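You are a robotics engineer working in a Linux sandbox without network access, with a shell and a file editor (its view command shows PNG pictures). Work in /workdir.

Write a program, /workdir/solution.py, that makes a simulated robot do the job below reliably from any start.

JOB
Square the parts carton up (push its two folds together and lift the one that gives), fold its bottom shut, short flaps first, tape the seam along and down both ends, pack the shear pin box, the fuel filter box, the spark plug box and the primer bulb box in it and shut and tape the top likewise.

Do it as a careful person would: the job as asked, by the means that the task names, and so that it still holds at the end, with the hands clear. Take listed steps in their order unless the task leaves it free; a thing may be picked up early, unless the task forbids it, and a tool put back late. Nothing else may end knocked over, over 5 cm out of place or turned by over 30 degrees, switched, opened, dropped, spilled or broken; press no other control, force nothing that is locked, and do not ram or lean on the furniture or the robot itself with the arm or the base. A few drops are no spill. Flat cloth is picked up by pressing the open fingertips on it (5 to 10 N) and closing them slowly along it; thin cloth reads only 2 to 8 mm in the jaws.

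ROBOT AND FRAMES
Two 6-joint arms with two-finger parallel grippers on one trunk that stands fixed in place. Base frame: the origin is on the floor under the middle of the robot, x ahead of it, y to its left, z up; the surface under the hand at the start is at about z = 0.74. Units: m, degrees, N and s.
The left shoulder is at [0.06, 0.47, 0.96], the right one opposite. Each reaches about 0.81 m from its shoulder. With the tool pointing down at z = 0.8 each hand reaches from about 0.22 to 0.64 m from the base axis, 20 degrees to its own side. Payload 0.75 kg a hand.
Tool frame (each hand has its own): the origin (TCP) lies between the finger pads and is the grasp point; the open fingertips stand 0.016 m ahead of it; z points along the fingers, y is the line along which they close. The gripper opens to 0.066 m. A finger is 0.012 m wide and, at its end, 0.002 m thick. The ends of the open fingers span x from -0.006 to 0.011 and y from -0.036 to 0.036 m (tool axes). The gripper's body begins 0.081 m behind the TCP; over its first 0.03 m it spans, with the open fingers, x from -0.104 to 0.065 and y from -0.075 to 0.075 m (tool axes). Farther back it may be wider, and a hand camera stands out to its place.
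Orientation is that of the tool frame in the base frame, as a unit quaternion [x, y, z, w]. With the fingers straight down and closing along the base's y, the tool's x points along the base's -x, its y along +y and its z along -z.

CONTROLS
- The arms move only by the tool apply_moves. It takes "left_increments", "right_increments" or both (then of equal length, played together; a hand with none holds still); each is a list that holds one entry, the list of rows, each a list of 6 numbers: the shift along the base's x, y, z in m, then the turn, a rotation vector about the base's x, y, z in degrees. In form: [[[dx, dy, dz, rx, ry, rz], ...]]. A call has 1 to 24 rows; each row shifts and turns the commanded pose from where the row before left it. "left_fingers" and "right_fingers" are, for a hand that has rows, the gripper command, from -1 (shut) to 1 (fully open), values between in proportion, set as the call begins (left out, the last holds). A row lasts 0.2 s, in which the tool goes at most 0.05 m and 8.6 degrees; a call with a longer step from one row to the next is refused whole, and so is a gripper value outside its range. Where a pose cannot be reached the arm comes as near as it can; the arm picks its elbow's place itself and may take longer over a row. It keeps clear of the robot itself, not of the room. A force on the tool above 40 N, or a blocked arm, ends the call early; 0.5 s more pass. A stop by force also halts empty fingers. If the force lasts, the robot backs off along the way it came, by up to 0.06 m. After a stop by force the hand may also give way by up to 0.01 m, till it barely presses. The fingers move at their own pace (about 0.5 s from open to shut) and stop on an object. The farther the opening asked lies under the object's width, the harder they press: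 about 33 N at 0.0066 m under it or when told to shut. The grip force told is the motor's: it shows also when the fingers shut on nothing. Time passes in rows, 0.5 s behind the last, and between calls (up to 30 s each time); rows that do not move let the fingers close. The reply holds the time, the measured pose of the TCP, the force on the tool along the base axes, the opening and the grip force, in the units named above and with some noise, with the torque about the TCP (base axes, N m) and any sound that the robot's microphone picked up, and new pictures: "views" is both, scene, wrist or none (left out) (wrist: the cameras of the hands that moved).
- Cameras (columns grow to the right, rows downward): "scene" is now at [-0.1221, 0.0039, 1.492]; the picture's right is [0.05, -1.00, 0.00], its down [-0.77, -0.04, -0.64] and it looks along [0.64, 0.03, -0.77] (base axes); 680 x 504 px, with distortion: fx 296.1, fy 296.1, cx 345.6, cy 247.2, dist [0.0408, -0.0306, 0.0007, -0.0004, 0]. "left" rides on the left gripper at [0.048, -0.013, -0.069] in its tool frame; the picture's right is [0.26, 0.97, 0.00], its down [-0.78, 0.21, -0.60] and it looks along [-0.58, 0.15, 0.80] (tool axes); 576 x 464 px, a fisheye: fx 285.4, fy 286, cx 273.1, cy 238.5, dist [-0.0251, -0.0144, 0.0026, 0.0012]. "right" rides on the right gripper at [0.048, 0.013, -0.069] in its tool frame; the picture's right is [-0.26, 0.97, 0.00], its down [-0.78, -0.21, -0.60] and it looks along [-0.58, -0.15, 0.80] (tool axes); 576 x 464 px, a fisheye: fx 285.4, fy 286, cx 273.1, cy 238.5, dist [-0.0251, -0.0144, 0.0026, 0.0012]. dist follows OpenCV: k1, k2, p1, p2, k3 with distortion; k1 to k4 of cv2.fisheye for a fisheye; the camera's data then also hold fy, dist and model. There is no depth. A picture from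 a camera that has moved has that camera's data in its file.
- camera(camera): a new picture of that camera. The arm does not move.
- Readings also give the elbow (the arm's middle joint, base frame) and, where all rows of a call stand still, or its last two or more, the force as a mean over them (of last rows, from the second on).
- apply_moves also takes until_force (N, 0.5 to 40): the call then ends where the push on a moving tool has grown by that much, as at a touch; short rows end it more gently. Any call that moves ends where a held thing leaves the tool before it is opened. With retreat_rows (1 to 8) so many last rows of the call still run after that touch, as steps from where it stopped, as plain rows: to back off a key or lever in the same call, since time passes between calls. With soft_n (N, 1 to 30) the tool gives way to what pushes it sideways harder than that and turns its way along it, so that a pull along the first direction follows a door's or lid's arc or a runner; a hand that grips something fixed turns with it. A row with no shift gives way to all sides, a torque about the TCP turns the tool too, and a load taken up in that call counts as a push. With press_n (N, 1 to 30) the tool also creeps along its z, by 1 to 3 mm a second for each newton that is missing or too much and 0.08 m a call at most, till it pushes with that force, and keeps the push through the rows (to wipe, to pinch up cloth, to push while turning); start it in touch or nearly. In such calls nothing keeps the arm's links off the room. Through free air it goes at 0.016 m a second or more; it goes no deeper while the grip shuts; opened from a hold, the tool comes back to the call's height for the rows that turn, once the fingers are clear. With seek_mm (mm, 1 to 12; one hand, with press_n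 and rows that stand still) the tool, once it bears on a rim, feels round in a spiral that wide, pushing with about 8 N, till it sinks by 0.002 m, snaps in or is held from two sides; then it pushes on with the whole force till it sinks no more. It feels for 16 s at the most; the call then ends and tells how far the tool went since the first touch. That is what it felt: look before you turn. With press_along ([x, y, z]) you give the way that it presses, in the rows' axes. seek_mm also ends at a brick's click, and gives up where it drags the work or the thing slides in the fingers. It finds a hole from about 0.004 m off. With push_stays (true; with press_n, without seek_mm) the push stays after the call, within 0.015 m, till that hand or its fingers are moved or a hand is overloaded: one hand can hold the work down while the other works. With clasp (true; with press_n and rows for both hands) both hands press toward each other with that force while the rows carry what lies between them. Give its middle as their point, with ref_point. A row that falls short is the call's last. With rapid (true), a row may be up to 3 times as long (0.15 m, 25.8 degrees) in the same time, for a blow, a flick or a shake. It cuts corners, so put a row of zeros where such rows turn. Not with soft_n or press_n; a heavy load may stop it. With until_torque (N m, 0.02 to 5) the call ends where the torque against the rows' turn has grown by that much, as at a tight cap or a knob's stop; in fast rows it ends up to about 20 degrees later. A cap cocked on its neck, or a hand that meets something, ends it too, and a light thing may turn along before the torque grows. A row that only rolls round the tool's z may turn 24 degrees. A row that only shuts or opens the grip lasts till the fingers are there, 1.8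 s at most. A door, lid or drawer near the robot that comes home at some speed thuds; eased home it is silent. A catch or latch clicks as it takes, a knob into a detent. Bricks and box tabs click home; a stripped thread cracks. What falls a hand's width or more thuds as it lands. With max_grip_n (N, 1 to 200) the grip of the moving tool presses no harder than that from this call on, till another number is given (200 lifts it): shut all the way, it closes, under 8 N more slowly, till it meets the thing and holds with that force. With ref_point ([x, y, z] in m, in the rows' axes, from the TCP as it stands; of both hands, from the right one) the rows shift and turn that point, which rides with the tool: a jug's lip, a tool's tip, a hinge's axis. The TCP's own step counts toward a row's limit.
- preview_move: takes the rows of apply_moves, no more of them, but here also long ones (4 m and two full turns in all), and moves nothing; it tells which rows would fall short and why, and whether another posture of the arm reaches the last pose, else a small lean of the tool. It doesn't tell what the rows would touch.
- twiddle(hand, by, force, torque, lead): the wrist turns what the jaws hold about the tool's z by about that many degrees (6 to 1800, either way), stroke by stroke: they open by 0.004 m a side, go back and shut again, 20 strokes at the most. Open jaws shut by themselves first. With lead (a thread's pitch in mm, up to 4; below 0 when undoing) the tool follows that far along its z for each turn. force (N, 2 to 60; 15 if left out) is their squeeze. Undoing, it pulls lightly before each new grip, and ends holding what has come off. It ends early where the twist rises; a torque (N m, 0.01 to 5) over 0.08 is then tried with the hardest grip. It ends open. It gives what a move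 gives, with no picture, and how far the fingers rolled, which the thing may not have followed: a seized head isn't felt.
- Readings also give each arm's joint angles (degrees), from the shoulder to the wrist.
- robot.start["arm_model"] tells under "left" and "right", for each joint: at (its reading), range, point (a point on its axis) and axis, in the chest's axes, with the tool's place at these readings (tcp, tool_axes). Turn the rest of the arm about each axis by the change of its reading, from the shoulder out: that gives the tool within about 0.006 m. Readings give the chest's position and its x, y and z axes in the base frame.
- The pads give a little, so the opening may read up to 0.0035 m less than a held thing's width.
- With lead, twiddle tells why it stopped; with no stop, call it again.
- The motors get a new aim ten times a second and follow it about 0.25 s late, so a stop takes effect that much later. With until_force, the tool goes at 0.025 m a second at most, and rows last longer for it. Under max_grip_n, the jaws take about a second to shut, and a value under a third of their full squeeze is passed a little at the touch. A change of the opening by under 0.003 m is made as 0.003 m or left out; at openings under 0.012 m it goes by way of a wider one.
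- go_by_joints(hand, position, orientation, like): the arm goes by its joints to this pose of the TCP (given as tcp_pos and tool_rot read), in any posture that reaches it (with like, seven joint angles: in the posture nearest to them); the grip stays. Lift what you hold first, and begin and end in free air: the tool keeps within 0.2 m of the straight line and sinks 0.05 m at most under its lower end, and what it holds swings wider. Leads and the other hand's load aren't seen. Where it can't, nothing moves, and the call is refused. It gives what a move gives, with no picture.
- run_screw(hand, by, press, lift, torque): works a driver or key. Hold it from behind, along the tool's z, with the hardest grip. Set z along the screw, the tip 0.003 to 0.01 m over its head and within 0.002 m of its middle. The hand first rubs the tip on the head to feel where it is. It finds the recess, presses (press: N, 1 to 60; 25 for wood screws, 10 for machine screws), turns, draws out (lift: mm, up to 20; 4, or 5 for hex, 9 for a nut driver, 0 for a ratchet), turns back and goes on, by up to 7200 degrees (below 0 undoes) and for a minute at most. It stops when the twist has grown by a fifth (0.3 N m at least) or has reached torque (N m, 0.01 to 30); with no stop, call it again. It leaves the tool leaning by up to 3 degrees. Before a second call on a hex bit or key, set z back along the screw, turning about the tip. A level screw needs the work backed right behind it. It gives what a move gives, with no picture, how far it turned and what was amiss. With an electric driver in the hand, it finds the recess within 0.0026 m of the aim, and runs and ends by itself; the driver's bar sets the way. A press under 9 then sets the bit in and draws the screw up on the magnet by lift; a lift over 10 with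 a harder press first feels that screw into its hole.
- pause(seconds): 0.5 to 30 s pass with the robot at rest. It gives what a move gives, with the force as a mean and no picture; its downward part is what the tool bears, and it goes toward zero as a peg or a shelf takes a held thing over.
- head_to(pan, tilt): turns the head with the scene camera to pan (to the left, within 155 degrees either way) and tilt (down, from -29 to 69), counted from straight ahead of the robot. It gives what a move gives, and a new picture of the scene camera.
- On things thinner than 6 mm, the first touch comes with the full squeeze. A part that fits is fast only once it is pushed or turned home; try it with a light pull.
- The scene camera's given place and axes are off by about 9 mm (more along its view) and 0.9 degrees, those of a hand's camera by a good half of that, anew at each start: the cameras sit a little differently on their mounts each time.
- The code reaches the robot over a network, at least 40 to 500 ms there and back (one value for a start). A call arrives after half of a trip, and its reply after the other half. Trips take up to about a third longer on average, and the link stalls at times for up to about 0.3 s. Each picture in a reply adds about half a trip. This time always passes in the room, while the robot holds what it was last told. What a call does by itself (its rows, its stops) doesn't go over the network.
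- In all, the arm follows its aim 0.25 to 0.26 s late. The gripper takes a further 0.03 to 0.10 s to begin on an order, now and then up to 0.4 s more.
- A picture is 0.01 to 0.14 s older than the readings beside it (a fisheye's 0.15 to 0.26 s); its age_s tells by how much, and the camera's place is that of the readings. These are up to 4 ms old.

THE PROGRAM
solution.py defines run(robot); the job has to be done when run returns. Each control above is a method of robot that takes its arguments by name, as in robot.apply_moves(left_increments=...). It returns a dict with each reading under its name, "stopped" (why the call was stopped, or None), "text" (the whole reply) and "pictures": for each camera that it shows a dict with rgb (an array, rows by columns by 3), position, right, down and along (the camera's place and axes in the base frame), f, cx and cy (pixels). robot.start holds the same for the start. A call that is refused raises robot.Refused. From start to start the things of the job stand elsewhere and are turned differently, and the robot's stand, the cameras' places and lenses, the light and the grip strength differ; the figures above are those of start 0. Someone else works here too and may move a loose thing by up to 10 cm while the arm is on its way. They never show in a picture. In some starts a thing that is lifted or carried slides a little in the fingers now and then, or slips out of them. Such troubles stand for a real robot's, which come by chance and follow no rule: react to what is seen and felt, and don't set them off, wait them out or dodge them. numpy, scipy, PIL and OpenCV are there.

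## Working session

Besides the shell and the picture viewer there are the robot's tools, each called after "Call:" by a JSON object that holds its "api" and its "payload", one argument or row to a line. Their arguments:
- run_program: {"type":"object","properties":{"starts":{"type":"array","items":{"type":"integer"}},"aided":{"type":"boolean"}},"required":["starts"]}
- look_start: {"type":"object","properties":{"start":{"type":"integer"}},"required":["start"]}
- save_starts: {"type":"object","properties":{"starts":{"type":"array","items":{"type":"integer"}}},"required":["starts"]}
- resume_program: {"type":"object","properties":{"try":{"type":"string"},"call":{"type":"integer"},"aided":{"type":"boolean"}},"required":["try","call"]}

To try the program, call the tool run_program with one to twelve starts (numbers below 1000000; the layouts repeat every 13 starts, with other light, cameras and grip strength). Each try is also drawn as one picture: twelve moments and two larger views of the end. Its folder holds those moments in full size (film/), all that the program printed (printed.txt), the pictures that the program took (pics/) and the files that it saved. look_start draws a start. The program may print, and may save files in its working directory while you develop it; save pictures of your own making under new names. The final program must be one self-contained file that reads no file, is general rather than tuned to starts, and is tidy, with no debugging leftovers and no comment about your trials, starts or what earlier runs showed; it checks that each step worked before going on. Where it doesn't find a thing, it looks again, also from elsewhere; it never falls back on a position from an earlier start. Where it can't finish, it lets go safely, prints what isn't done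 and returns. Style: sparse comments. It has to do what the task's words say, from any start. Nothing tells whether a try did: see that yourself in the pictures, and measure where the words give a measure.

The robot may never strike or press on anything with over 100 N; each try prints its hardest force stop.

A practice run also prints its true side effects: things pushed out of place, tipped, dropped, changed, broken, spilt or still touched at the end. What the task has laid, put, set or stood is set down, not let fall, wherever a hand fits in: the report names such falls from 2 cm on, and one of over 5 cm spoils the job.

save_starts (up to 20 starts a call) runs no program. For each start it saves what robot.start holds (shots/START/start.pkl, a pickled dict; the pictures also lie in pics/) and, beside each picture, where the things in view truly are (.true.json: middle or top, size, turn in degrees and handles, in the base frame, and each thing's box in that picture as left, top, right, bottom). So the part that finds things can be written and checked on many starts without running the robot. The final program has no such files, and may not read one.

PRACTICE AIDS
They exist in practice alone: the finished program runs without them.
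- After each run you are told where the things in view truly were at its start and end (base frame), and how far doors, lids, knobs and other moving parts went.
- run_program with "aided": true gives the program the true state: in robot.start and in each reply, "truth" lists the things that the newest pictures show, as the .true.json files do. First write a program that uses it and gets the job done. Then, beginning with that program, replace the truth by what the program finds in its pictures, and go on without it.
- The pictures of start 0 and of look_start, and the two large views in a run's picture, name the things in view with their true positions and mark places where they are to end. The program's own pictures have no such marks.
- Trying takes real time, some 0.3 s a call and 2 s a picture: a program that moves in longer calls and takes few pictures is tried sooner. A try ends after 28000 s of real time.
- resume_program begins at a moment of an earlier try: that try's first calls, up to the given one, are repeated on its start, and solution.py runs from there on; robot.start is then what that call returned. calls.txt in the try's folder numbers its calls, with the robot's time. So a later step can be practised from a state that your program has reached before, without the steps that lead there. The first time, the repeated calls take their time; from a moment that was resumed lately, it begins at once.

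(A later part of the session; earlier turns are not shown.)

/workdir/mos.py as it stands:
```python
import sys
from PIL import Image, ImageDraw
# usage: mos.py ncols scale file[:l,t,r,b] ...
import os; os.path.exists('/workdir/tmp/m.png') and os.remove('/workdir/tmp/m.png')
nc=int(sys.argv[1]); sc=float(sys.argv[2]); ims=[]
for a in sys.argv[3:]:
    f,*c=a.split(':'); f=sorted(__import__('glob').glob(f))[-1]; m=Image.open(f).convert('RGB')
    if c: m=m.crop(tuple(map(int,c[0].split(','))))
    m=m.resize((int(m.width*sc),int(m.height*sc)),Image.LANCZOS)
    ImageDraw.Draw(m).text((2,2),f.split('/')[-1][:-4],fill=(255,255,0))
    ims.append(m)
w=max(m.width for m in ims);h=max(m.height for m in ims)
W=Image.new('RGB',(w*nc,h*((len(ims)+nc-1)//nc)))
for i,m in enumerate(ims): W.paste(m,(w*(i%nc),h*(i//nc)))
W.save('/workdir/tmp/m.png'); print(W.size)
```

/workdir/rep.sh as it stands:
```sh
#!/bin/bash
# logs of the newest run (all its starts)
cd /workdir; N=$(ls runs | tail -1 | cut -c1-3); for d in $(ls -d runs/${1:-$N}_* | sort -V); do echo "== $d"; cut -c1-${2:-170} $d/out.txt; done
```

```bash
cd /workdir && ./rep.sh 091 170 | grep -v "held thing left the tool; the commanded pose is now the measured one$\|let_go:191<fold_short"
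```

```text
== runs/091_start3
ck1 46
   flat (0.450,-0.030,-90) fold (0.390,0.020,-90) seal (0.410,-0.010,-22) pack (0.385,0.020,0) llll rest [-10  -6] -10 {'table': 1.9}
   > [74] not yet: it does not come out right
   [159] held prime (array([-11.,   0.,  36.]), 0)
ck5 170
   > [205] not yet: it does not come out right
   > [216] not yet: it does not come out right
   [227] fit lyi (452,-31,-32.6) a0 s0 l0 r0 d(2,-1,9.6) q0.98 | a2 s0/-0 l0/0
   > [227] not yet: it does not come out right
ck7 240
  !! call 255 stopped in row 4 (right hand): the force on the tool passed its limit at 40 N 
      [255] square:280<square:223 |l q24,41,104,77,40,-128 e-1,16,-2 F4,-1,-1 w66.0 |r q20,39,101,47,40,-108 e1,-26,1 F-4,-3,9 w63.7 
   > [268] not yet: stopped in row 4 (right hand): the force on the tool passed its limit at 40 N (the readings are from after the stop); the commanded pose is now the me
  !! call 281 stopped in row 3 (right hand): the force on the tool passed its limit at 41 N 
      [281] square:280<square:223 |l q24,41,105,77,40,-128 e-2,19,-1 F3,-3,-3 w66.0 |r q19,40,101,47,41,-109 e-1,-28,0 F-7,-3,4 w64.4 
   > [294] not yet: stopped in row 3 (right hand): the force on the tool passed its limit at 41 N (the readings are from after the stop); the commanded pose is now the me
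  !! call 309 stopped in row 7 (right hand): the force on the tool passed its limit at 40 N 
      [309] square:280<square:223 |l q26,42,101,75,40,-124 e1,3,0 F1,-2,-1 w66.0 |r q19,39,101,46,41,-106 e3,-23,2 F-5,-4,8 w64.0 
   > [322] not yet: stopped in row 7 (right hand): the force on the tool passed its limit at 40 N (the readings are from after the stop); the commanded pose is now the me
FAILED squaring the carton | stopped in row 7 (right hand): the force on the tool passed its limit at 40 N (the readings are from after the stop); the commanded pose is n
[323] at l [378 118 965] e[ 0  1 -2] F[ 1 -1 -2] w66 | r [ 366 -178  966] e[-2  0  0] F[2 2 0] w66
== runs/091_start5
ck1 46
   flat (0.450,-0.030,-90) fold (0.390,0.000,-90) seal (0.380,-0.050,-22) pack (0.385,0.000,0) rrll rest [0 0] -48 {'platform': 0.3, 'table': 2.2}
   > [121] not yet: the spark plug box has been moved
ck5 170
   [201] fit lyi (386,-82,-78.0) a0 s0 l0 r0 d(-9,-8,3.1) q0.97 | a2 s0/0 l0/0
   > [201] not yet: it does not come out right
ck7 213
ck10 271
   [289] fit sta (392,-1,-90.1) a90 s80 l-0 r0 d(-0,0,-0.2) q0.98 | a88 s94/94 l0/-3
  !! call 371 heard: snap
   [393] taped True ################.. ################.. 1.00 rrrrrrrrrrrrrrrrs
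ck13 394
ck15 421
   [455] in shear True [ 6. -0.] 7 0 9
   [489] in fuel  True [0. 0.] 6 -1 7
   [524] in spark True [ 3. -3.] 42 0 7
   [555] in prime True [7. 1.] 7 0 11
ck19 556
   [595] fit sit (381,-60,-20.3) a90 s88 l-53 r-49 d(1,-10,1.4) q0.97 | a88 s97/94 l-51/-50
   [612] fit sit (376,-71,-17.9) a90 s88 l90 r90 d(-5,-11,2.3) q0.97 | a88 s97/94 l90/90
  !! call 664 heard: snap, rip
  !! call 666 heard: snap
   [688] taped True ################## ################## 1.00 rrrrrrrrrrrrrsrs
ck22 689
ck24 711
== runs/091_start6
ck1 46
   flat (0.435,-0.010,-90) fold (0.405,0.020,-90) seal (0.410,0.010,-22) pack (0.400,0.060,0) llll rest [-12  -4] -8 {'leaflet': 0.5, 'edge': 1.1, 'table': 1.8, 'limits':
   > [75] not yet: it does not come out right
   [122] held spark (array([-1.,  0.,  4.]), 0)
   > [160] not yet: it does not come out right
   [176] held prime (array([-11.,   0.,  22.]), 0)
ck5 186
   > [204] not yet: it does not come out right
ck7 238
  !! call 255 stopped in row 12 (right hand): the force on the tool passed its limit at 40 N 
      [255] square:284<square:223 |r q30,30,86,31,50,-77 e42,-125,-2 F5,2,0 w66.0 
   [268] fit lyi (462,19,-85.3) a0 s0 l0 r0 d(26,25,3.3) q0.97 | a2 s0/-0 l0/0
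   > [268] not yet: stopped in row 12 (right hand): the force on the tool passed its limit at 40 N (the readings are from after the stop); the commanded pose is now the m
  !! call 298 stopped in row 12 (right hand): the force on the tool passed its limit at 40 N 
      [298] square:284<square:223 |r q30,30,87,31,50,-76 e41,-124,-2 F5,2,1 w65.8 
   [311] fit lyi (461,19,-86.1) a0 s0 l0 r0 d(25,26,3.0) q0.97 | a2 s0/-0 l0/0
   > [311] not yet: stopped in row 12 (right hand): the force on the tool passed its limit at 40 N (the readings are from after the stop); the commanded pose is now the m
  !! call 339 stopped in row 11 (right hand): the force on the tool passed its limit at 40 N 
      [339] square:284<square:223 |r q29,30,88,30,49,-75 e41,-127,-3 F5,2,2 w65.8 
   [352] fit lyi (459,13,-86.5) a0 s0 l0 r0 d(23,21,3.0) q0.97 | a2 s0/-0 l-0/1
   > [352] not yet: stopped in row 11 (right hand): the force on the tool passed its limit at 40 N (the readings are from after the stop); the commanded pose is now the m
FAILED squaring the carton | stopped in row 11 (right hand): the force on the tool passed its limit at 40 N (the readings are from after the stop); the commanded pose is 
[353] at l [362 143 965] e[-1  2 -1] F[0 0 1] w66 | r [ 360 -157  965] e[ 0  0 -1] F[3 3 2] w66
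== runs/091_start9
ck1 46
   flat (0.450,-0.030,-98) fold (0.390,0.000,-90) seal (0.365,-0.010,-22) pack (0.370,0.000,0) rrll rest [0 0] -33 {'leaflet': 1.0, 'platform': 0.3, 'table': 1.6}
   [119] held spark (array([-2.,  0.,  3.]), 0)
   [145] held prime (array([-4.,  0.,  1.]), 0)
ck5 154
   [185] fit lyi (439,-30,-97.9) a0 s0 l0 r0 d(-11,0,0.1) q0.97 | a2 s0/-0 l0/0
ck7 186
   [230] fit sta (398,-1,-98.2) a49 s0 l0 r0 d(8,-1,0.5) q0.96 | a49 s0/-0 l0/-5
ck10 245
   [262] fit sta (390,-1,-88.9) a90 s83 l0 r1 d(-2,-0,0.7) q0.96 | a88 s95/95 l0/-6
   [293] fit sta (363,-5,-22.4) a90 s83 l90 r90 d(-3,9,0.4) q0.97 | a90 s96/95 l91/91
  !! call 346 heard: snap
   [367] taped True ###############... #################. 1.00 rrrrrrrrrrrrrrrrrs
ck13 368
ck15 396
   [430] in shear True [ 0. -3.] 10 1 3
   [461] in fuel  True [-6. -1.] 9 -1 14
   [495] in spark True [-2.  1.] 44 1 13
   [529] in prime True [ 6. -0.] 8 1 11
ck19 530
   [565] fit sit (366,-18,-23.5) a90 s84 l-49 r-49 d(0,-8,-1.5) q0.97 | a90 s97/95 l-50/-50
   [580] fit sit (358,-27,-23.8) a90 s84 l90 r90 d(-8,-9,-0.3) q0.98 | a90 s97/96 l91/91
  !! call 629 heard: snap, rip
  !! call 632 heard: snap
   [653] taped True ################## ################## 1.00 rrrrrrrrrrrrrrsrs
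ck22 654
ck24 675
```

```bash
cd /workdir && cat dev/work.py
```

```text
from contextlib import suppress
from see import *

# ---------------------------------------------------------------- room for the arms

TIP, EDGE = vec(0, 0, .016), vec(-.006, 0, .016)
OPEN, HOVER, HOME = {h: 1 for h in HANDS}, .08, vec(29, -20, 111, 0, 79, 0)
PLATFORM = Block(vec(-.1, 0, .7), np.eye(3), vec(.284, .62, .136))
FINGERS = np.array([(0, s * y, z, r) for s in (-1, 1) for y, z, r in
                    ((.034, .011, .005), (.04, -.015, .013), (.044, -.048, .024))])
GRIPPER = np.array([(x, y, -.086, .014) for x in (-.016, .01) for y in (-.06, 0, .06)]
                   + [(.05, 0, -.08, .018), (-.09, 0, -.118, .034), (0, 0, -.14, .04), (0, 0, -.2, .045)])
GRIP = vec(-.058, -.018, 0)
GUN = np.array([(*ROLL + p, .03) for p in ring(.026, 6)] + [(*ROLLER + w * Z, .018) for w in (-.012, .012)]
               + [(*HANDLE + u * X, .016) for u in (-.046, -.02, .006, .032)])


def placed(balls, p, R):
    return np.c_[p + balls[:, :3] @ R.T, balls[:, 3]]


def gaps(block, balls):
    return block.distance(balls[..., :3]) - balls[..., 3]


def short_of(least, value):
    return np.maximum(1 - np.asarray(value) / least, 0)


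def touch(point, R, tip=TIP, force=FREE[:3]):
    """The tool pose that has this spot of the fingers at a point and pushes with a force."""
    return point - R @ tip, R, wrench(force, R @ tip)


def solve(hand, first, *later):
    """Joint angles for a pose; the wrist is bent the other way round only if that suits the later poses far better."""
    def room(q):
        least = margin(q)
        for p, R, *_ in later:
            q = inverse(hand, p, R, q)
            least = min(least, margin(q))
        return least

    q = inverse(hand, *first[:2])
    if q is not None and later and min(room(wrap(other_wrist(q))), 25) > room(q) + 8:
        q = wrap(other_wrist(q))
    if margin(q) < 0:
        raise Failed(f'the {hand} hand does not reach {np.round(first[0], 3)}')
    return q


def opening(width):
    return min(width / .033 - 1, 1)


class Hands(Robot):
    """The arms in the scene, with what they hold."""
    scene = None

    def __init__(self, robot):
        super().__init__(robot)
        self.held, self.put_back = {h: GUN[:0] for h in HANDS}, {}

    def body(self, hand, q):
        p, R, _, at = chain(hand, q[:6])
        forearm = np.c_[at[3] + np.outer((.2, .4, .6, .8), at[2] - at[3]), [.035] * 4]
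        return np.r_[placed(np.r_[FINGERS, self.held[hand], GRIPPER], p, R), forearm]

    def both(self, pose, values, **extra):
        self.follow({h: [pose(h, v) for v in values] for h in HANDS}, **extra)

    def spot(self, hand, tip):
        p, R = self.pose(hand)
        return p + R @ tip

    def clearance(self, tracks):
        """The room between the arms at every stop of the tracks, and then that to each thing."""
        n = len(next(iter(tracks.values())))
        bodies = {h: np.array([self.body(h, q) for q in tracks[h]] if h in tracks else [self.body(h, self.arm[h].q)] * n)
                  for h in HANDS}
        left, right = bodies['left'][:, :, None], bodies['right'][:, None]
        room = [(norm(left[..., :3] - right[..., :3]) - left[..., 3] - right[..., 3]).min((1, 2))]
        return room + [gaps(block, bodies[h]).min(1) for h in tracks for block in [PLATFORM, *self.scene.solids()]]

    def crowding(self, tracks):
        return (short_of(.035, self.clearance(tracks)) ** 2).sum()

    def angles(self, hand, to):
        return solve(hand, to) if isinstance(to, tuple) else to

    def go_home(self, *hands):
        self.travel({h: HOME for h in hands}, hold=0)

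    def route(self, goal):
        """The tracks to these joint angles that keep best clear."""
        now, home = {h: self.arm[h].q for h in goal}, {h: HOME for h in goal}

        def raised(stop):
            return {h: q - vec(0, 14, 0, 0, 0, 0) for h, q in stop.items()}

        def tracks(stops):
            legs = [self.between(a, b) for a, b in zip([now] + stops, stops)]
            return {h: np.concatenate([leg[h] for leg in legs]) for h in goal}

        detours = [[], [raised(goal)], [raised(now), raised(goal)], [raised(now), home, raised(goal)]]
        return min((tracks(stops + [goal]) for stops in detours),
                   key=lambda t: self.crowding(t) + .01 * sum(map(len, t.values())))

    def travel(self, poses, **extra):
        """Through free air to poses or joint angles; an idle hand makes way."""
        goal = {h: self.angles(h, to) for h, to in poses.items()}
        idle = [h for h in HANDS if h not in goal and not self.arm[h].push.any() and not len(self.held[h])]
        if idle and self.clearance(self.route(goal))[0].min() < .05:
            self.play(self.route({h: HOME for h in idle}), hold=0)
        tracks = self.route(goal)
        bends = np.array([np.r_[self.arm[h].q[4], track[:, 4]] for h, track in tracks.items()])
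        straight = np.flatnonzero((np.abs(bends[bends.min(1) * bends.max(1) < 0, 1:]) < 16).any(0))
        if len(straight):  # only a move by joints takes a wrist through its straight position
            first, last = straight[0], min(straight[-1] + 1, bends.shape[1] - 2)
            if first:
                self.play({h: track[:first] for h, track in tracks.items()}, hold=0)
            for h, track in tracks.items():
                self.anchor(h, track[last])
            tracks = {h: track[last:] for h, track in tracks.items()}
        self.play(tracks, **extra)
        if any(self.joints(h)[4] * q[4] < -200 for h, q in goal.items()):
            raise Failed('a wrist is bent the wrong way')

    def viewpoint(self, hand, target, head, dip=50, far=.36):
        R = aim(head, 65 - dip)
        return target - far * aim(head, 90 - dip)[:, 2] - R @ vec(.048, 0, -.069), R

    def watch(self, target, hands=HANDS, dip=50, far=.36):
        """Pictures of a place, each hand looking from its own side."""
        poses = {}
        for h in hands:
            head = heading(target - shoulder(h))
            for lower, back in product(range(dip, 20, -8), (far, far + .08, far + .16)):
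                q = inverse(h, *self.viewpoint(h, target, head - 12 * SIDE[h], lower, back))
                if margin(q) > 8 and q[2] > 30:
                    poses[h] = q
                    break
        if not poses:
            return []
        self.travel(poses, fingers={h: 1 for h in poses})
        return self.look(*poses)

    def face(self, target, normal):
        """A picture of a wall, from as nearly in front of it as a hand can get."""
        options = []
        for h, aside, dip, far in product(HANDS, range(-80, 81, 10), range(20, 71, 10), (.18, .24)):
            q = inverse(h, *self.viewpoint(h, target, heading(-normal) + aside, dip, far))
            if margin(q) > 8 and q[2] > 30:
                room = min(gaps(block, self.body(h, q)).min() for block in [PLATFORM, *self.scene.solids()])
                options.append((min(cosd(aside) * cosd(dip), .75) + .002 * dip + .01 * (h == 'right') - (room < .03), h, q))
        _, h, q = max(options, key=lambda option: option[0])
        self.travel({other: q if other == h else HOME for other in HANDS}, fingers=OPEN)
        return self.look(h)


# ---------------------------------------------------------------- motions

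def gun_frame(head, pitch):
    """The gun on edge, pointing along a heading and pitched up from level."""
    return rot(Z, head) @ rot(Y, -pitch) @ frame(Y, X)


# slanting along the handle, the pads hold the gun against twisting
GUN_GRIP = aim(0, 40, 180)


class Motions(Hands):
    """The single steps of the job. Each leaves in the scene what it expects to have done."""

    def expect(self, holds, complaint):
        if not holds:
            raise Failed(complaint)

    def carton_is(self, **changes):
        self.scene.carton = replace(self.scene.carton, **changes)

    def holds_nothing(self, hand):
        self.held[hand], self.arm[hand].load = GUN[:0], Arm.load
        self.put_back.pop(hand, None)

    def pinch(self, *hands):
        self.play({h: [self.arm[h].q] for h in hands}, fingers={h: -1 for h in hands}, hold=4, max_grip_n=200)
        self.expect(all(.0008 < self.width(h) < .009 for h in hands), 'the fingers missed the flap')

    def let_go(self, *hands, to=.3):
        self.play({h: [self.arm[h].q] for h in hands}, fingers={h: to for h in hands}, hold=4, max_grip_n=200)

    def grasp(self, box, R):
        return touch(box.c + (box.half[2] - .014) * Z, R)[:2]

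    def box_below(self, h, name):
        return self.scene.boxes[name]

    def take_box(self, h, name, box, R):
        """Returns the box as it lies in the tool's frame."""
        self.scene.boxes[name] = box
        p = self.grasp(box, R)[0]
        self.travel({h: (p + HOVER * Z, R)}, fingers={h: 1}, hold=0)
        self.scene.handled = name
        self.move(h, p + .035 * Z)
        seen = self.box_below(h, name)
        self.expect(seen.near(box, .015, 15), f'the {name} has been moved')
        p, R = self.grasp(seen, seen.R @ box.R.T @ R)
        self.move(h, p + .025 * Z, R, grip=opening(2 * seen.half[1] + .02))
        self.settle(h)
        self.move(h, p, step=.008)
        self.settle(h)
        self.move(h, grip=-1, max_grip_n=12, hold=10)
        self.expect(abs(self.width(h) - 2 * seen.half[1]) < .008, f'the fingers missed the {name}')
        p, R = self.pose(h)
        inhand = Block((seen.c - p) @ R * (1, 0, 1), R.T @ seen.R, seen.half)
        self.held[h] = np.c_[inhand.c + (inhand.corners() - inhand.c) * .7, [.006] * 8]
        self.shift(h, .06 * Z, hold=0)
        return inhand

    def holding(self, inhand, box):
        """The tool pose that brings a held box to this place."""
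        R = box.R @ inhand.R.T
        return box.c - R @ inhand.c, R

    def put_box(self, h, name, inhand, box, above):
        p, R = self.holding(inhand, box)
        self.move(h, p + above * Z, R)
        self.settle(h)
        self.move(h, p + .002 * Z, step=.01)
        self.let_go(h, to=opening(self.width(h) + .014))
        self.holds_nothing(h)
        self.move(h, p + above * box.R[:, 2], hold=0)
        self.scene.boxes[name], self.scene.handled = box, None

    def slide(self, hands, x, y, yaw):
        """Drag the flat carton under the fingertips; it takes two hands to turn it."""
        flat = self.scene.carton
        twist, way = wrap(yaw - flat.yaw), vec(x - flat.x, y - flat.y, 0)
        across = rot(Z, 90 - twist / 2)[:, 0]
        radius = min(vec(.14, .09) / (np.abs(across @ rot(Z, flat.yaw))[:2] + 1e-6)) * (len(hands) - 1)

        def pose(h, t, up=0, force=0):
            point = vec(flat.x, flat.y, flat.table + .011 + up) + t * way + rot(Z, t * twist) @ across * radius * SIDE[h]
            drag = unit(way + np.cross(Z, across) * np.radians(twist) * radius * SIDE[h]) * (0 < t < 1)
            return touch(point, aim(heading(point - shoulder(h)), 25, 150), EDGE, force * (.45 * drag - Z))

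        self.travel({h: pose(h, 0, .06) for h in hands}, fingers={h: -1 for h in hands}, hold=0)
        self.follow({h: [pose(h, 0, .01)] for h in hands})
        self.settle(*hands)
        self.follow({h: [pose(h, t, 0, 7) for t in np.linspace(0, 1, 12)] for h in hands}, step=.012)
        self.follow({h: [pose(h, 1), pose(h, 1, .06)] for h in hands}, hold=0)
        self.carton_is(x=x, y=y, yaw=yaw)

    def square(self, rise=.002, end=104):
        """Push the two folds together and lift the one that gives, with the left hand as a stop."""
        tube = self.scene.carton
        c, e, fold = vec(tube.x, tube.y, 0), tube.R[:, 0], .1 + .07 * cosd(tube.alpha)
        hinge = c + (.2 - fold) * e
        tilt = {'left': 45, 'right': 30}
        level = {h: tube.table + .012 * sind(tilt[h]) for h in HANDS}

        def beside(h, gap, up, force=0, lean=0):
            point = c - SIDE[h] * (fold + gap) * e + (level[h] + up) * Z
            return touch(point, aim(heading(SIDE[h] * e), tilt[h] + lean), EDGE, -force * Z)

        def arc(angle, radius=.128):
            point = hinge + (tube.table + .004) * Z + radius * (cosd(angle) * e + sind(angle) * Z)
            return touch(point, aim(heading(-e), tilt['right']), EDGE)

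        self.travel({h: beside(h, .022, .07) for h in HANDS}, fingers=OPEN, hold=0)
        self.both(lambda h, up: beside(h, .022, up), [.008])
        self.settle(*HANDS)
        self.both(lambda h, force: beside(h, .022, -.002, force), [0, 5], step=.005, hold=3)
        level = {h: self.spot(h, EDGE)[2] for h in HANDS}
        felt = np.mean([level[h] - .012 * sind(tilt[h]) for h in HANDS])
        self.scene.z = np.clip(felt, tube.table - .004, tube.table + .005)
        self.both(lambda h, up: beside(h, .014, up), [.006, rise])
        self.settle(*HANDS, within=.0008)
        self.both(lambda h, gap: beside(h, gap, rise), [.004, -.011 if tube.alpha < 8 else 0], step=.005)
        angles = np.r_[max(tube.alpha - 15, 5):end:5, end]
        self.follow({'right': [arc(a) for a in angles[angles < 60]]}, step=.005, hold=0)
        self.move('left', *beside('left', -.005, rise + .003, 0, 9), hold=0)
        self.follow({'right': [arc(a) for a in angles[angles >= 60]]}, step=.005, hold=15)
        for alpha in (end, 45):
            x, y = (hinge + (.07 * cosd(alpha) - .1) * e)[:2]
            self.carton_is(table=self.scene.z, x=x, y=y, alpha=alpha)
        self.follow({'right': [arc(a) for a in (92, 80, 68, 56, 44)] + [arc(36, .15), arc(36, .19), arc(48, .24)]},
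                    step=.01, hold=0)
        self.follow({'left': [beside('left', .015, .012, 0, 9), beside('left', .04, .1)]}, hold=0)

    def stand(self, x, y, bend=40, slant=25):
        """Take the tube by the near flap of its upper wall and stand it on its far end."""
        tube, h = self.scene.carton, 'right'
        e, n = tube.R[:, 0], tube.R[:, 2]
        root = .048 * n + (.002 + .07 * sind(tube.alpha)) * Z + .07 * cosd(tube.alpha) * e

        def pose(t, up=0):
            Q, flap = rot(-e, 90 * t), rot(-e, 90 * t + bend * (1 - t))
            centre = vec(tube.x + t * (x - tube.x), tube.y + t * (y - tube.y),
                         tube.table + up + .119 * sind(90 * t) + (tube.c[2] - tube.table) * cosd(90 * t))
            z = -flap @ (n * cosd(slant) + e * sind(slant))
            return centre + Q @ root + .047 * flap @ n, frame(z, np.cross(z, flap @ Z))

        p, R = pose(0, -.024)
        self.travel({h: (p + .04 * n + .08 * Z, R)}, fingers={h: 1}, hold=0)
        self.move(h, p + .04 * n)
        self.settle(h)
        self.move(h, p, step=.01)
        self.move(h, *pose(0), grip=-1, step=.005)
        self.pinch(h)
        self.follow({h: [pose(t, .003 + .024 * t * t) for t in np.linspace(.1, 1, 10)]}, step=.012, spin=4, hold=4)
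        self.move(h, *pose(1), step=.004)
        self.let_go(h)
        self.shift(h, .06 * Z, hold=0)
        self.carton_is(stance='standing', x=x, y=y, alpha=tube.alpha - 6)

    def shear(self, x, y, yaw):
        """Work the corner creases by the two long flaps till the tube stays square."""
< truncated lines 320-333 >
...se(h, 1, alpha), [125, 110, 100, 90], step=.01)
        self.let_go(*HANDS)
        self.both(lambda h, up: pose(h, 1, 90, up), [.06], hold=0)
        self.carton_is(x=x, y=y, yaw=yaw, alpha=90)

    def fold_short(self, depth=.04, gap=.0185):
        """Each hand folds a short flap in with one finger and nips it toward its wall, so that it springs back level."""
        carton = self.scene.carton
        a, m, _ = carton.R.T
        out = {h: -SIDE[h] * a for h in HANDS}
        if abs(a[1]) > .7:
            R = {h: aim(heading(-out[h]), 15, 90 * SIDE[h]) for h in HANDS}
            aside, come = 0, {h: .06 * Z + .01 * out[h] for h in HANDS}
        else:
            R = {h: rot(np.cross(Z, out[h]), t) @ aim(heading(-SIDE[h] * m), 34) for h, t in zip(HANDS, (12, -5))}
            aside, come = .02, {h: .03 * Z + .12 * SIDE[h] * m + .01 * out[h] for h in HANDS}
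        hinge = {h: carton.top - .004 * Z + .1 * out[h] - SIDE[h] * aside * m for h in HANDS}
        inner = {h: -np.sign(R[h][:, 1] @ out[h]) * Y for h in HANDS}

        def pose(h, angle, off=0, by=0):
            along, face = cosd(angle) * Z - sind(angle) * out[h], cosd(angle) * out[h] + sind(angle) * Z
            return touch(hinge[h] + .044 * along + (.004 + off) * face + by, R[h], TIP + .033 * inner[h],
                         -face * np.clip(angle / 45, 0, 2))

        def astride(h):
            return touch(hinge[h] - depth * Z + (.003 - gap) * out[h], R[h], TIP + gap / 2 * inner[h])

        self.travel({h: pose(h, 0, .014, come[h]) for h in HANDS}, fingers=OPEN, hold=0)
        self.both(lambda h, off: pose(h, 0, off), [.022, .014])
        self.settle(*HANDS)
        self.follow({h: [pose(h, t) for t in range(0, 121, 15)] + [astride(h)] for h in HANDS}, step=.008)
        self.settle(*HANDS, within=.002)
        with suppress(Stopped):  # a nip that barely touches counts as a lost hold
            self.let_go(*HANDS, to=opening(gap))
        self.play({h: [self.arm[h].q] for h in HANDS}, hold=22)  # the crease takes its set slowly
        self.let_go(*HANDS, to=1)
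        self.both(pose, [120, 105, 90, 70], step=.008, hold=0)
        self.both(lambda h, up: pose(h, 70, 0, come[h] + up * Z), [.04], hold=0)
        self.carton_is(short=90)

    def turn_by_flap(self, x, y, yaw):
        """Lift the standing carton by a long flap and set it down elsewhere."""
        start, h = self.scene.carton, 'right'
        first, last = wrap(vec(start.yaw, yaw) + 135, 180) - 135

        def pose(t, up):
            a, m, _ = rot(Z, first + t * (last - first)).T
            centre = start.top + t * vec(x - start.x, y - start.y, 0)
            return centre + .072 * m + (FLAP - .014 + up) * Z, aim(heading(-a), 40)

        self.travel({'left': HOME, h: pose(0, .06)}, fingers={h: .5}, hold=0)
        self.move(h, *pose(0, 0))
        self.settle(h)
        self.pinch(h)
        self.follow({h: [pose(t, .012) for t in np.linspace(0, 1, 13)]}, hold=0)
        self.move(h, *pose(1, 0), step=.006)
        self.let_go(h)
        self.move(h, *pose(1, .06), hold=0)
        self.carton_is(x=x, y=y, yaw=yaw)

    def on_lid(self, aside, force=0, up=0, back=.04):
        """The left hand's fingertips on the lid: on the seam one to each flap, else both beside the tape."""
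        carton = self.scene.carton
        a, m, _ = carton.R.T
        return touch(carton.top - back * a + aside * m + (.006 + up) * Z, aim(heading(-m) + 35 * (aside == 0), 55), TIP, -force * Z)

    def fold_long(self):
        """Fold the long flaps down, each while the other hand steadies the carton; the left stays and holds both."""
        carton = self.scene.carton
        a, m, _ = carton.R.T
        R = {'left': aim(heading(-m), 55), 'right': aim(heading(m), 45)}

        def pose(h, angle, radius, off=0, force=0):
            out = SIDE[h] * m
            along, face = cosd(angle) * Z - sind(angle) * out, cosd(angle) * out + sind(angle) * Z
            return touch(carton.top + .072 * out + radius * along + (.003 + off) * face, R[h], TIP, -force * face)

        def fold(h):
            return [pose(h, t, .048, 0, min(1.5 + t / 10, 4)) for t in range(0, 76, 15)] + [pose(h, 90, .048, .004, 11)]

        self.travel({h: pose(h, 0, .09, .11) for h in HANDS}, fingers=OPEN, hold=0)
        self.both(lambda h, radius: pose(h, 0, radius, .08), [.022])
        self.settle(*HANDS)
        self.both(lambda h, off: pose(h, 0, .03, off), [.025], step=.007, hold=0)
        self.follow({'left': [pose('left', 0, .032, 0, 3 * cosd(t)) for t in (90, 45, *range(15, 91, 15))],
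                     'right': [pose('right', 0, .048, .012), *fold('right')]}, step=.007)
        self.follow({'left': [pose('left', 0, .04, .008), *fold('left')]}, step=.007)
        self.expect(all((self.spot(h, TIP) - carton.top) @ m * SIDE[h] < .04 for h in HANDS), 'a long flap jams')
        self.carton_is(left=90, right=90)
        self.follow({'left': [self.on_lid(.024, 0, .01, 0), self.on_lid(.02, 0, .012), self.on_lid(0, 0, .012)]}, step=.008)
        self.settle('left', within=.002)
        self.move('left', *self.on_lid(0, 12), step=.006)
        self.follow({'right': [pose('right', 90, .048, .03), pose('right', 0, .1, .1)]}, hold=0)

    def gun_pose(self, roller, G, force=FREE[:3]):
        return touch(roller, G @ GUN_GRIP, (ROLLER - GRIP) @ GUN_GRIP, force)

    def gun_on_its_nose(self, gun, t, up):
        """The gun with its roller end on the table, from lying (0) to hanging (1) under the hand."""
        G = turn(t * turn_of(gun_frame(150, -105) @ gun.R.T)) @ gun.R
        roller = gun.c + gun.R @ GRIP + G @ (ROLLER - GRIP)
        nose = .0125 * norm(G[2, :2]) + .029 * abs(G[2, 2])
        return self.gun_pose(vec(*roller[:2], self.scene.z + nose + up), G)

    def holds_gun(self, grip=GRIP, R=GUN_GRIP, weight=4):
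        self.held['right'] = placed(GUN, -grip @ R, R.T)
        self.arm['right'].load = weight, (.022 * X - grip) @ R

    def gun_is_there(self):
        return True

    def grip_gun(self, p, R):
        h = 'right'
        self.travel({h: (p + HOVER * Z, R)}, fingers={h: 1}, hold=0)
        self.scene.handled = 'tape gun'
        self.move(h, p + .035 * Z)
        self.expect(self.gun_is_there(), 'the tape gun has been moved')
        self.settle(h)
        self.move(h, p, step=.01)
        self.move(h, grip=-1, hold=4, max_grip_n=200)
        self.expect(.016 < self.width(h) < .032, 'the fingers missed the tape gun')

    def release_gun(self, gun):
        h = 'right'
        self.let_go(h, to=1)
        self.holds_nothing(h)
        self.shift(h, .07 * Z, hold=0)
        self.scene.gun, self.scene.handled = gun, None

    def drag_gun(self, to, R):
        """Slide the gun over the table by the end of its handle."""
        gun, grip = self.scene.gun, HANDLE - .044 * X
        self.grip_gun(gun.c + gun.R @ grip, gun.R @ R)
        self.holds_gun(grip, R, 0)
        self.move('right', to.c + to.R @ grip, to.R @ R, step=.012, spin=3)
        self.settle('right', within=.004)
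        self.release_gun(to)

    def take_gun(self):
        gun, h = self.scene.gun, 'right'
        self.grip_gun(*self.gun_on_its_nose(gun, 0, 0)[:2])
        self.holds_gun(weight=2)
        self.follow({h: [self.gun_on_its_nose(gun, t, .002) for t in np.linspace(0, 1, 16)]}, hold=0)
        self.holds_gun()
        self.move(h, *self.gun_on_its_nose(gun, 1, .1))
        self.expect(self.width(h) > .016, 'the tape gun has left the hand')

    def lay_gun(self, gun):
        h = 'right'
        self.travel({h: self.gun_on_its_nose(gun, 1, .1)}, hold=0)
        self.move(h, *self.gun_on_its_nose(gun, 1, .014))
        self.holds_gun(weight=2)
        self.follow({h: [self.gun_on_its_nose(gun, t, .008 * min(4 * t, 1)) for t in np.linspace(1, 0, 16)]}, hold=0)
        self.arm[h].load = Arm.load
        self.move(h, *self.gun_on_its_nose(gun, 0, 0))
        self.release_gun(gun)

    def tape(self, low=-150, start=-.046, depth=-.064, cut=-.052):
        """Roll the tape up the far wall, along the seam and down the near wall, feeling for each face, and cut it.

        Returns whether it went from wall to wall in one piece."""
        carton, h, r = self.scene.carton, 'right', .0125
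        a, top, end = carton.R[:, 0], carton.top + .002 * Z, LONG + r
        lid = twist = 0

        def roller():
            return rot(Z, -twist) @ (ROLLER - GRIP) @ GUN_GRIP

        def pose(s, z, pitch, along=0, up=0):
            return touch(top + s * a + (z + lid) * Z, gun_frame(heading(-a), pitch) @ GUN_GRIP, roller(), along * a + up * Z)

        def where():
            return ((self.spot(h, roller()) - top) @ carton.R)[::2]

        def roll(*stops):
            """Returns where the roller has got to, along the seam and in height."""
            self.follow({h: [pose(*stop) for stop in stops]}, step=.006, spin=3)
            self.expect(self.width(h) > .016, 'the tape gun has left the hand')
            return where()

        def along_lid(s, pitch, drag=-2):
            got, height = roll((s, r, pitch, drag, -8))
            self.expect(abs(got - s) < .016 and abs(height - r) < .02, 'the roller is caught')
            return height - r

        def meet_wall(s, z, pitch, way):
            """Inward till the roller bears firmly. On the way the gun may twist by 9 degrees, which pries the jaws open."""
            nonlocal twist
            heard, lowest, met, firm, free = self.listen(), np.inf, None, 0, 8
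            while free and firm < 2:
                got, height = roll((s, z, pitch, 2.5 * way))
                if height - lowest > .005 or (s - got) * way > .011:
                    break
                more = np.clip((self.width(h) - shut - .0002) / .00016, abs(twist), 9) - abs(twist)
                twist += way * more
                lost, lowest = abs(where()[0] - got), min(lowest, height)
                if not met and (more and free < 8 or heard('rip') and way < 0):
                    met = s, got
                elif met:
                    firm = 0 if more else firm + 1
                free -= not met
                s += way * (.004 * (firm < 2) - lost)
            return s, *(met or (s, got))

        self.move('left', *self.on_lid(0, 15))
        self.travel({h: pose(end + .02, .02, -100)}, hold=0)
        self.move(h, *pose(end + .014, start, -100))
        self.settle(h)
        shut = self.width(h)
        s, touching, got = meet_wall(end, start, -100, -1)
        roll((s, start + .004, -100, -3, 1.5), (s, -.03, -100, -3, 1.5))
        on_the_way = self.listen()
        roll((s, 0, -100, -3, 1.5))
        twist, landing = 0, np.clip(got - .017, .085, .1)
        roll((touching, .004, -100, -3, 1.5), (landing + .004, .024, -100, -2, 1), (landing, .022, -100))
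        for _ in range(2):
            lid = along_lid(landing, -100, -1)
        heard = self.listen()
        for drag in (-2, 0):
            lid = along_lid(.035, -90, drag)
        self.expect(heard('rip'), 'the tape does not take')
        self.follow({'left': [self.on_lid(0), self.on_lid(0, 0, .015), self.on_lid(.048, 0, .015),
                              self.on_lid(.048), self.on_lid(.048, 18)]}, step=.008)
        for s in (-.02, -.075):
            lid = along_lid(s, -90)
        roll((-.078, r, -110, 0, -7), (-.078, r - .003, low, 0, -8))
        for s in -end - vec(.005, .013, .021):
            if roll((s, r - .003, low, -1, -8), (s, -.01, low))[1] < lid:
                break
        s = meet_wall(s + .006, -.01, low, 1)[0]
        whole = not on_the_way('snap')
        self.expect(roll((s, -.02, low, 3, -1), (s + .002, -.032, low, 3, -1))[1] < lid - .018, 'the roller is caught')
        roll((s + .004, depth, low, 3, -1))
        heard = self.listen()
        for pitch in range(low, -107, 6):
            if not heard('snap'):
                roll((s + .002, cut, pitch, 3))
        twist = 0
        roll((s - .016, -.042, -125), (s - .04, -.042, -120), (s - .04, .04, -115))
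        return whole

    def leave_lid(self):
        self.follow({'left': [self.on_lid(.048, 0, .06), self.on_lid(.14, 0, .12)]}, hold=0)

    def clasp(self, x, y, yaw, flip=False):
        """Carry the carton between the fingertips of both hands, or turn it over on the way."""
        start, half = self.scene.carton, WIDE

        def pose(h, t, force=0, up=0, gap=0, lean=0):
            Q, angle = rot(Z, start.yaw + t * wrap(yaw - start.yaw)), 180 * t * flip
            T, out = Q @ rot(Y, -angle), SIDE[h] * Q[:, 1]
            height = .104 * sind(angle) + max(.118 * cosd(angle), -.05 * cosd(angle)) if flip else start.c[2] - start.table + .005
            centre = vec(start.x + t * (x - start.x), start.y + t * (y - start.y), start.table + height + up)
            R = T @ aim(-90 * SIDE[h], 90 + 14 * t, 180) if flip else T @ aim(-90 * SIDE[h], 80)
            return touch(centre + .01 * T[:, 2] + (half + gap) * out, rot(np.cross(out, Z), lean) @ R, EDGE, -force * out)

        self.travel({h: solve(h, pose(h, 0, 0, .12, .085, 35), *(pose(h, t / 6) for t in range(7))) for h in HANDS},
                    fingers=OPEN, hold=0)
        self.follow({h: [pose(h, 0, 0, .01, .08, 30), pose(h, 0, 0, 0, .012)] for h in HANDS})
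        self.settle(*HANDS)
        self.both(lambda h, force: pose(h, 0, force), [0, 11], step=.006)
        half = norm(self.spot('left', EDGE) - self.spot('right', EDGE)) / 2
        self.expect(abs(half - WIDE) < .015, 'the hands missed the carton')
        self.both(lambda h, t: pose(h, t, 11, .018 if flip else .012), np.linspace(0, 1, 33 if flip else 4),
                  step=.02 if flip else .01, hold=0)
        self.both(lambda h, t: pose(h, t, 11, 0, 0, 6 * flip), [1], step=.005)
        self.follow({h: [pose(h, 1, 0, 0, .003, 6 * flip), pose(h, 1, 0, .01, .08, 30), pose(h, 1, 0, .14, .085, 35)]
                     for h in HANDS}, step=.015, hold=0)
        self.carton_is(x=x, y=y, yaw=yaw)
        if flip:
            self.carton_is(stance='sitting', short=0, left=0, right=0)

    def splay(self, end=105):
        """Bend the long flaps outward, out of the hands' way."""
        carton = self.scene.carton
        m = carton.R[:, 1]

        def pose(h, angle, radius=.05, off=0):
            out = SIDE[h] * m
            along, face = cosd(angle) * Z + sind(angle) * out, sind(angle) * Z - cosd(angle) * out
            R = aim(heading(-out), 10, 90)
            return touch(carton.top + .072 * out + radius * along + (.003 + off) * face, R,
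                         TIP - .034 * np.sign(R[:, 1] @ out) * Y)

        self.travel({h: pose(h, 0, .11, .015) for h in HANDS}, fingers=OPEN, hold=0)
        self.both(lambda h, off: pose(h, 0, .05, off), [.012])
        self.settle(*HANDS)
        self.both(pose, [*range(0, 91, 15), end], step=.008, hold=3)
        self.both(pose, [90, 70, 55], step=.008, hold=0)
        self.both(lambda h, off: pose(h, 55, .09, off), [.07], hold=0)
        self.carton_is(left=-50, right=-50)
```

```bash
cd /workdir && ls runs/091_start3/*.png runs/091_start6/*.png; grep -n "square" runs/091_start3/trace.txt | head -16; grep -n "square" runs/091_start6/trace.txt | head -18; grep -n "square" runs/091_start5/trace.txt | head -22; cat runs/091_start3/ck.txt; echo; cat runs/091_start6/ck.txt
```

```text
runs/091_start3/film.png
runs/091_start3/s0256_square_scene.png
runs/091_start3/s0282_square_scene.png
runs/091_start3/s0310_square_scene.png
runs/091_start3/s0323_fail_scene.png
runs/091_start6/film.png
runs/091_start6/s0256_square_scene.png
runs/091_start6/s0299_square_scene.png
runs/091_start6/s0340_square_scene.png
runs/091_start6/s0353_fail_scene.png
149:[245] square:271<square:223 |l q21,31,107,67,44,-118 e4,2,-2 F1,-1,3 w66.0 |r q19,29,103,41,48,-101 e-4,0,-2 F-4,-2,2 w66.0 
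150:[246] square:272<square:223 |l q21,40,106,75,42,-129 e4,4,1 F-7,2,1 w66.0 |r q19,37,103,47,41,-110 e0,0,1 F2,0,-1 w66.0 
151:[247] settle:352<square:273 |l q21,40,106,75,42,-129 e1,3,-2 F-1,1,-1 w66.0 |r q19,37,103,47,41,-109 e0,0,1 F2,1,0 w66.0 
152:[248] settle:352<square:273 |l q22,40,106,76,42,-130 e1,-1,0 F0,-1,-1 w66.0 
153:[249] settle:352<square:273 |l q22,40,106,76,42,-130 e0,-1,-1 F1,-1,-1 w66.0 
154:[250] square:274<square:223 |l q22,41,106,78,42,-132 e0,-1,5 F0,5,15 w66.0 |r q19,39,103,47,40,-111 e-2,-1,-5 F1,0,-1 w66.0 
155:[251] square:278<square:223 |l q23,41,106,77,41,-130 e-3,0,-2 F-4,1,-1 w66.0 |r q20,39,102,48,40,-110 e0,-2,0 F-1,-3,4 w64.7 
156:[252] settle:352<square:279 |l q23,41,105,77,41,-130 e1,0,0 F1,-1,-2 w66.0 |r q20,39,102,47,40,-110 e0,-2,1 F-2,-5,4 w64.7 
157:[253] settle:352<square:279 |l q23,41,105,77,41,-130 e1,-1,0 F3,-2,-2 w66.0 |r q20,39,102,48,40,-110 e0,-2,0 F-5,-6,9 w63.7 
158:[254] settle:352<square:279 |l q23,40,106,77,41,-129 e-1,1,-1 F2,-2,-2 w66.0 |r q20,39,102,48,40,-110 e0,-2,1 F-8,-8,6 w64.0 
159:[255] square:280<square:223 |l q24,41,104,77,40,-128 e-1,16,-2 F4,-1,-1 w66.0 |r q20,39,101,47,40,-108 e1,-26,1 F-4,-3,9 w63.7  || [0.404, 0.04, 0.814] -89.0 
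169:[273] square:271<square:223 |l q22,30,108,68,44,-118 e-1,1,2 F2,0,3 w66.0 |r q19,29,101,40,48,-101 e-1,0,-2 F-7,-3,3 w66.0 
170:[274] square:272<square:223 |l q22,39,107,76,41,-129 e1,0,3 F0,2,0 w66.0 |r q19,37,102,46,42,-109 e0,-1,0 F-4,0,1 w66.0 
171:[275] settle:352<square:273 |l q22,40,107,77,41,-131 e0,0,-1 F2,-2,-1 w66.0 
172:[276] square:274<square:223 |l q22,40,107,78,42,-132 e-1,0,5 F-6,6,15 w66.0 |r q19,40,102,46,41,-110 e-4,-3,-8 F-1,0,0 w66.0 
173:[277] square:278<square:223 |l q23,40,106,77,41,-130 e-2,1,-1 F0,0,0 w66.0 |r q19,40,101,47,41,-109 e-3,-4,0 F-10,-7,4 w64.7 
146:[243] square:271<square:223 |l q19,28,111,66,45,-120 e-2,3,-3 F0,1,3 w66.0 |r q23,27,104,41,45,-98 e-1,-1,-1 F2,1,4 w66.0 
147:[244] square:272<square:223 |l q19,38,111,75,43,-132 e-3,3,-1 F-1,0,0 w66.0 |r q22,36,105,49,38,-107 e0,-2,0 F3,0,-1 w66.0 
148:[245] settle:352<square:273 |l q19,38,110,75,43,-133 e-2,1,-2 F1,0,-1 w66.0 |r q23,36,105,48,38,-107 e-2,0,-1 F-2,0,0 w66.0 
149:[246] settle:352<square:273 |l q19,38,110,76,43,-134 e0,1,-1 F1,0,-3 w66.0 |r q22,36,105,48,39,-107 e0,-1,0 F-5,-2,1 w66.0 
150:[247] settle:352<square:273 |l q19,38,110,76,43,-134 e0,0,0 F1,0,-2 w66.0 
151:[248] square:274<square:223 |l q19,39,110,77,43,-135 e-1,0,4 F-2,6,13 w66.0 |r q22,38,104,49,38,-109 e-3,-3,-6 F-2,-1,-1 w66.0 
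152:[249] square:278<square:223 |l q20,39,110,77,42,-133 e-2,0,0 F-2,0,0 w66.0 |r q24,38,103,50,37,-108 e-1,0,0 F-2,-1,-1 w66.0 
153:[250] settle:352<square:279 |l q20,39,109,77,42,-134 e0,0,0 F1,-1,-2 w66.0 
154:[251] square:280<square:223 |l q23,40,107,77,41,-131 e1,5,1 F-7,7,5 w66.0 |r q26,39,101,49,36,-104 e4,-7,-1 F-3,-7,0 w66.0 
155:[252] square:282<square:223 |r q28,30,97,37,44,-89 e13,-48,-28 F1,-20,-1 w65.9 
156:[253] square:282<square:223 |r q29,29,93,33,47,-83 e24,-36,0 F-1,-29,4 w66.0 
157:[254] square:283<square:223 |l q18,42,109,87,49,-145 e8,14,0 F1,17,9 w66.0 
158:[255] square:284<square:223 |r q30,30,86,31,50,-77 e42,-125,-2 F5,2,0 w66.0  || [0.407, 0.114, 0.845] -86.0 
176:[284] square:271<square:223 |l q19,29,110,66,46,-121 e-1,1,1 F1,0,3 w66.0 |r q23,27,105,41,44,-97 e1,0,0 F0,0,4 w65.8 
177:[285] square:272<square:223 |l q19,38,110,75,44,-133 e-1,1,1 F2,0,-1 w66.0 |r q22,35,105,49,38,-107 e1,-1,1 F-3,0,0 w65.8 
178:[286] settle:352<square:273 |l q19,38,109,75,44,-133 e-1,0,-1 F2,-1,-1 w66.0 |r q23,35,105,49,38,-108 e0,0,1 F-4,-1,0 w65.8 
179:[287] settle:352<square:273 |l q19,38,109,75,43,-133 e0,0,0 F0,-1,0 w66.0 |r q23,35,105,49,38,-107 e1,0,1 F1,0,0 w65.8 
180:[288] settle:352<square:273 |r q23,36,105,49,38,-107 e0,0,-1 F2,0,-1 w65.8 
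125:[218] square:271<square:223 |l q21,32,104,65,46,-117 e0,1,-1 F2,-1,3 w65.5 |r q19,28,104,42,46,-101 e1,4,2 F1,0,2 w65.9 
126:[219] square:272<square:223 |l q21,41,104,73,44,-128 e-1,1,-1 F-3,1,1 w65.7 |r q19,36,104,49,40,-110 e1,3,2 F1,0,0 w65.9 
127:[220] settle:352<square:273 |l q21,41,104,73,43,-128 e-1,0,0 F-6,1,0 w65.5 |r q19,36,105,48,40,-109 e1,1,0 F-3,-1,-1 w65.9 
128:[221] settle:352<square:273 |r q19,36,105,49,40,-110 e0,1,0 F3,1,-1 w65.9 
129:[222] settle:352<square:273 |r q19,36,105,48,39,-109 e0,0,-1 F2,1,-2 w65.9 
130:[223] square:274<square:223 |l q21,42,103,74,44,-129 e2,-1,9 F-8,7,19 w65.9 |r q19,37,105,49,39,-111 e2,0,7 F-6,-4,14 w65.9 
131:[224] square:278<square:223 |l q22,41,103,73,43,-127 e0,-1,-1 F-3,0,0 w65.5 |r q20,36,104,48,39,-109 e-1,0,-1 F0,0,-2 w65.9 
132:[225] settle:352<square:279 |l q22,41,103,74,43,-128 e0,0,0 F-2,0,-1 w65.5 |r q20,36,104,48,39,-108 e0,0,0 F-2,0,-1 w65.9 
133:[226] square:280<square:223 |l q24,42,100,74,42,-125 e4,7,0 F-2,10,4 w65.9 |r q22,38,102,47,39,-106 e3,-9,-1 F-4,-9,0 w65.9 
134:[227] square:282<square:223 |r q26,29,96,37,46,-89 e12,-33,-14 F0,-13,2 w65.9 
135:[228] square:282<square:223 |r q28,28,93,35,48,-84 e12,-10,10 F-1,-12,4 w65.9 
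136:[229] square:283<square:223 |l q21,45,102,85,48,-139 e5,6,0 F2,3,4 w65.4 
137:[230] square:284<square:223 |r q38,34,77,31,51,-67 e9,-17,21 F-5,-6,12 w65.5 
138:[231] square:284<square:223 |r q40,37,73,30,52,-65 e6,3,17 F-3,-2,6 w65.5 
139:[232] square:288<square:223 |r q20,22,101,36,53,-92 e3,3,-50 F-1,1,-6 w65.9 
140:[233] square:288<square:223 |r q19,17,98,33,59,-87 e2,-2,-2 F0,1,-5 w65.9 
141:[234] square:290<square:223 |l q19,26,106,62,50,-114 e0,0,-1 F-1,0,-6 w65.5 
1:46 2:102 3:106 4:136 5:170 6:189 7:240 
1:46 2:103 3:107 4:131 5:186 6:220 7:238 
```

```bash
cd /workdir && python3 mos.py 2 1.3 runs/091_start3/s0256_square_scene.png runs/091_start6/s0256_square_scene.png 2>&1 | tail -1; ls runs/091_start3/film
```

```text
(1768, 655)
00_0s.png
01_24s.png
02_52s.png
03_106s.png
04_136s.png
05_170s.png
06_229s.png
07_290s.png
08_362s.png
09_454s.png
10_528s.png
11_593s.png
```

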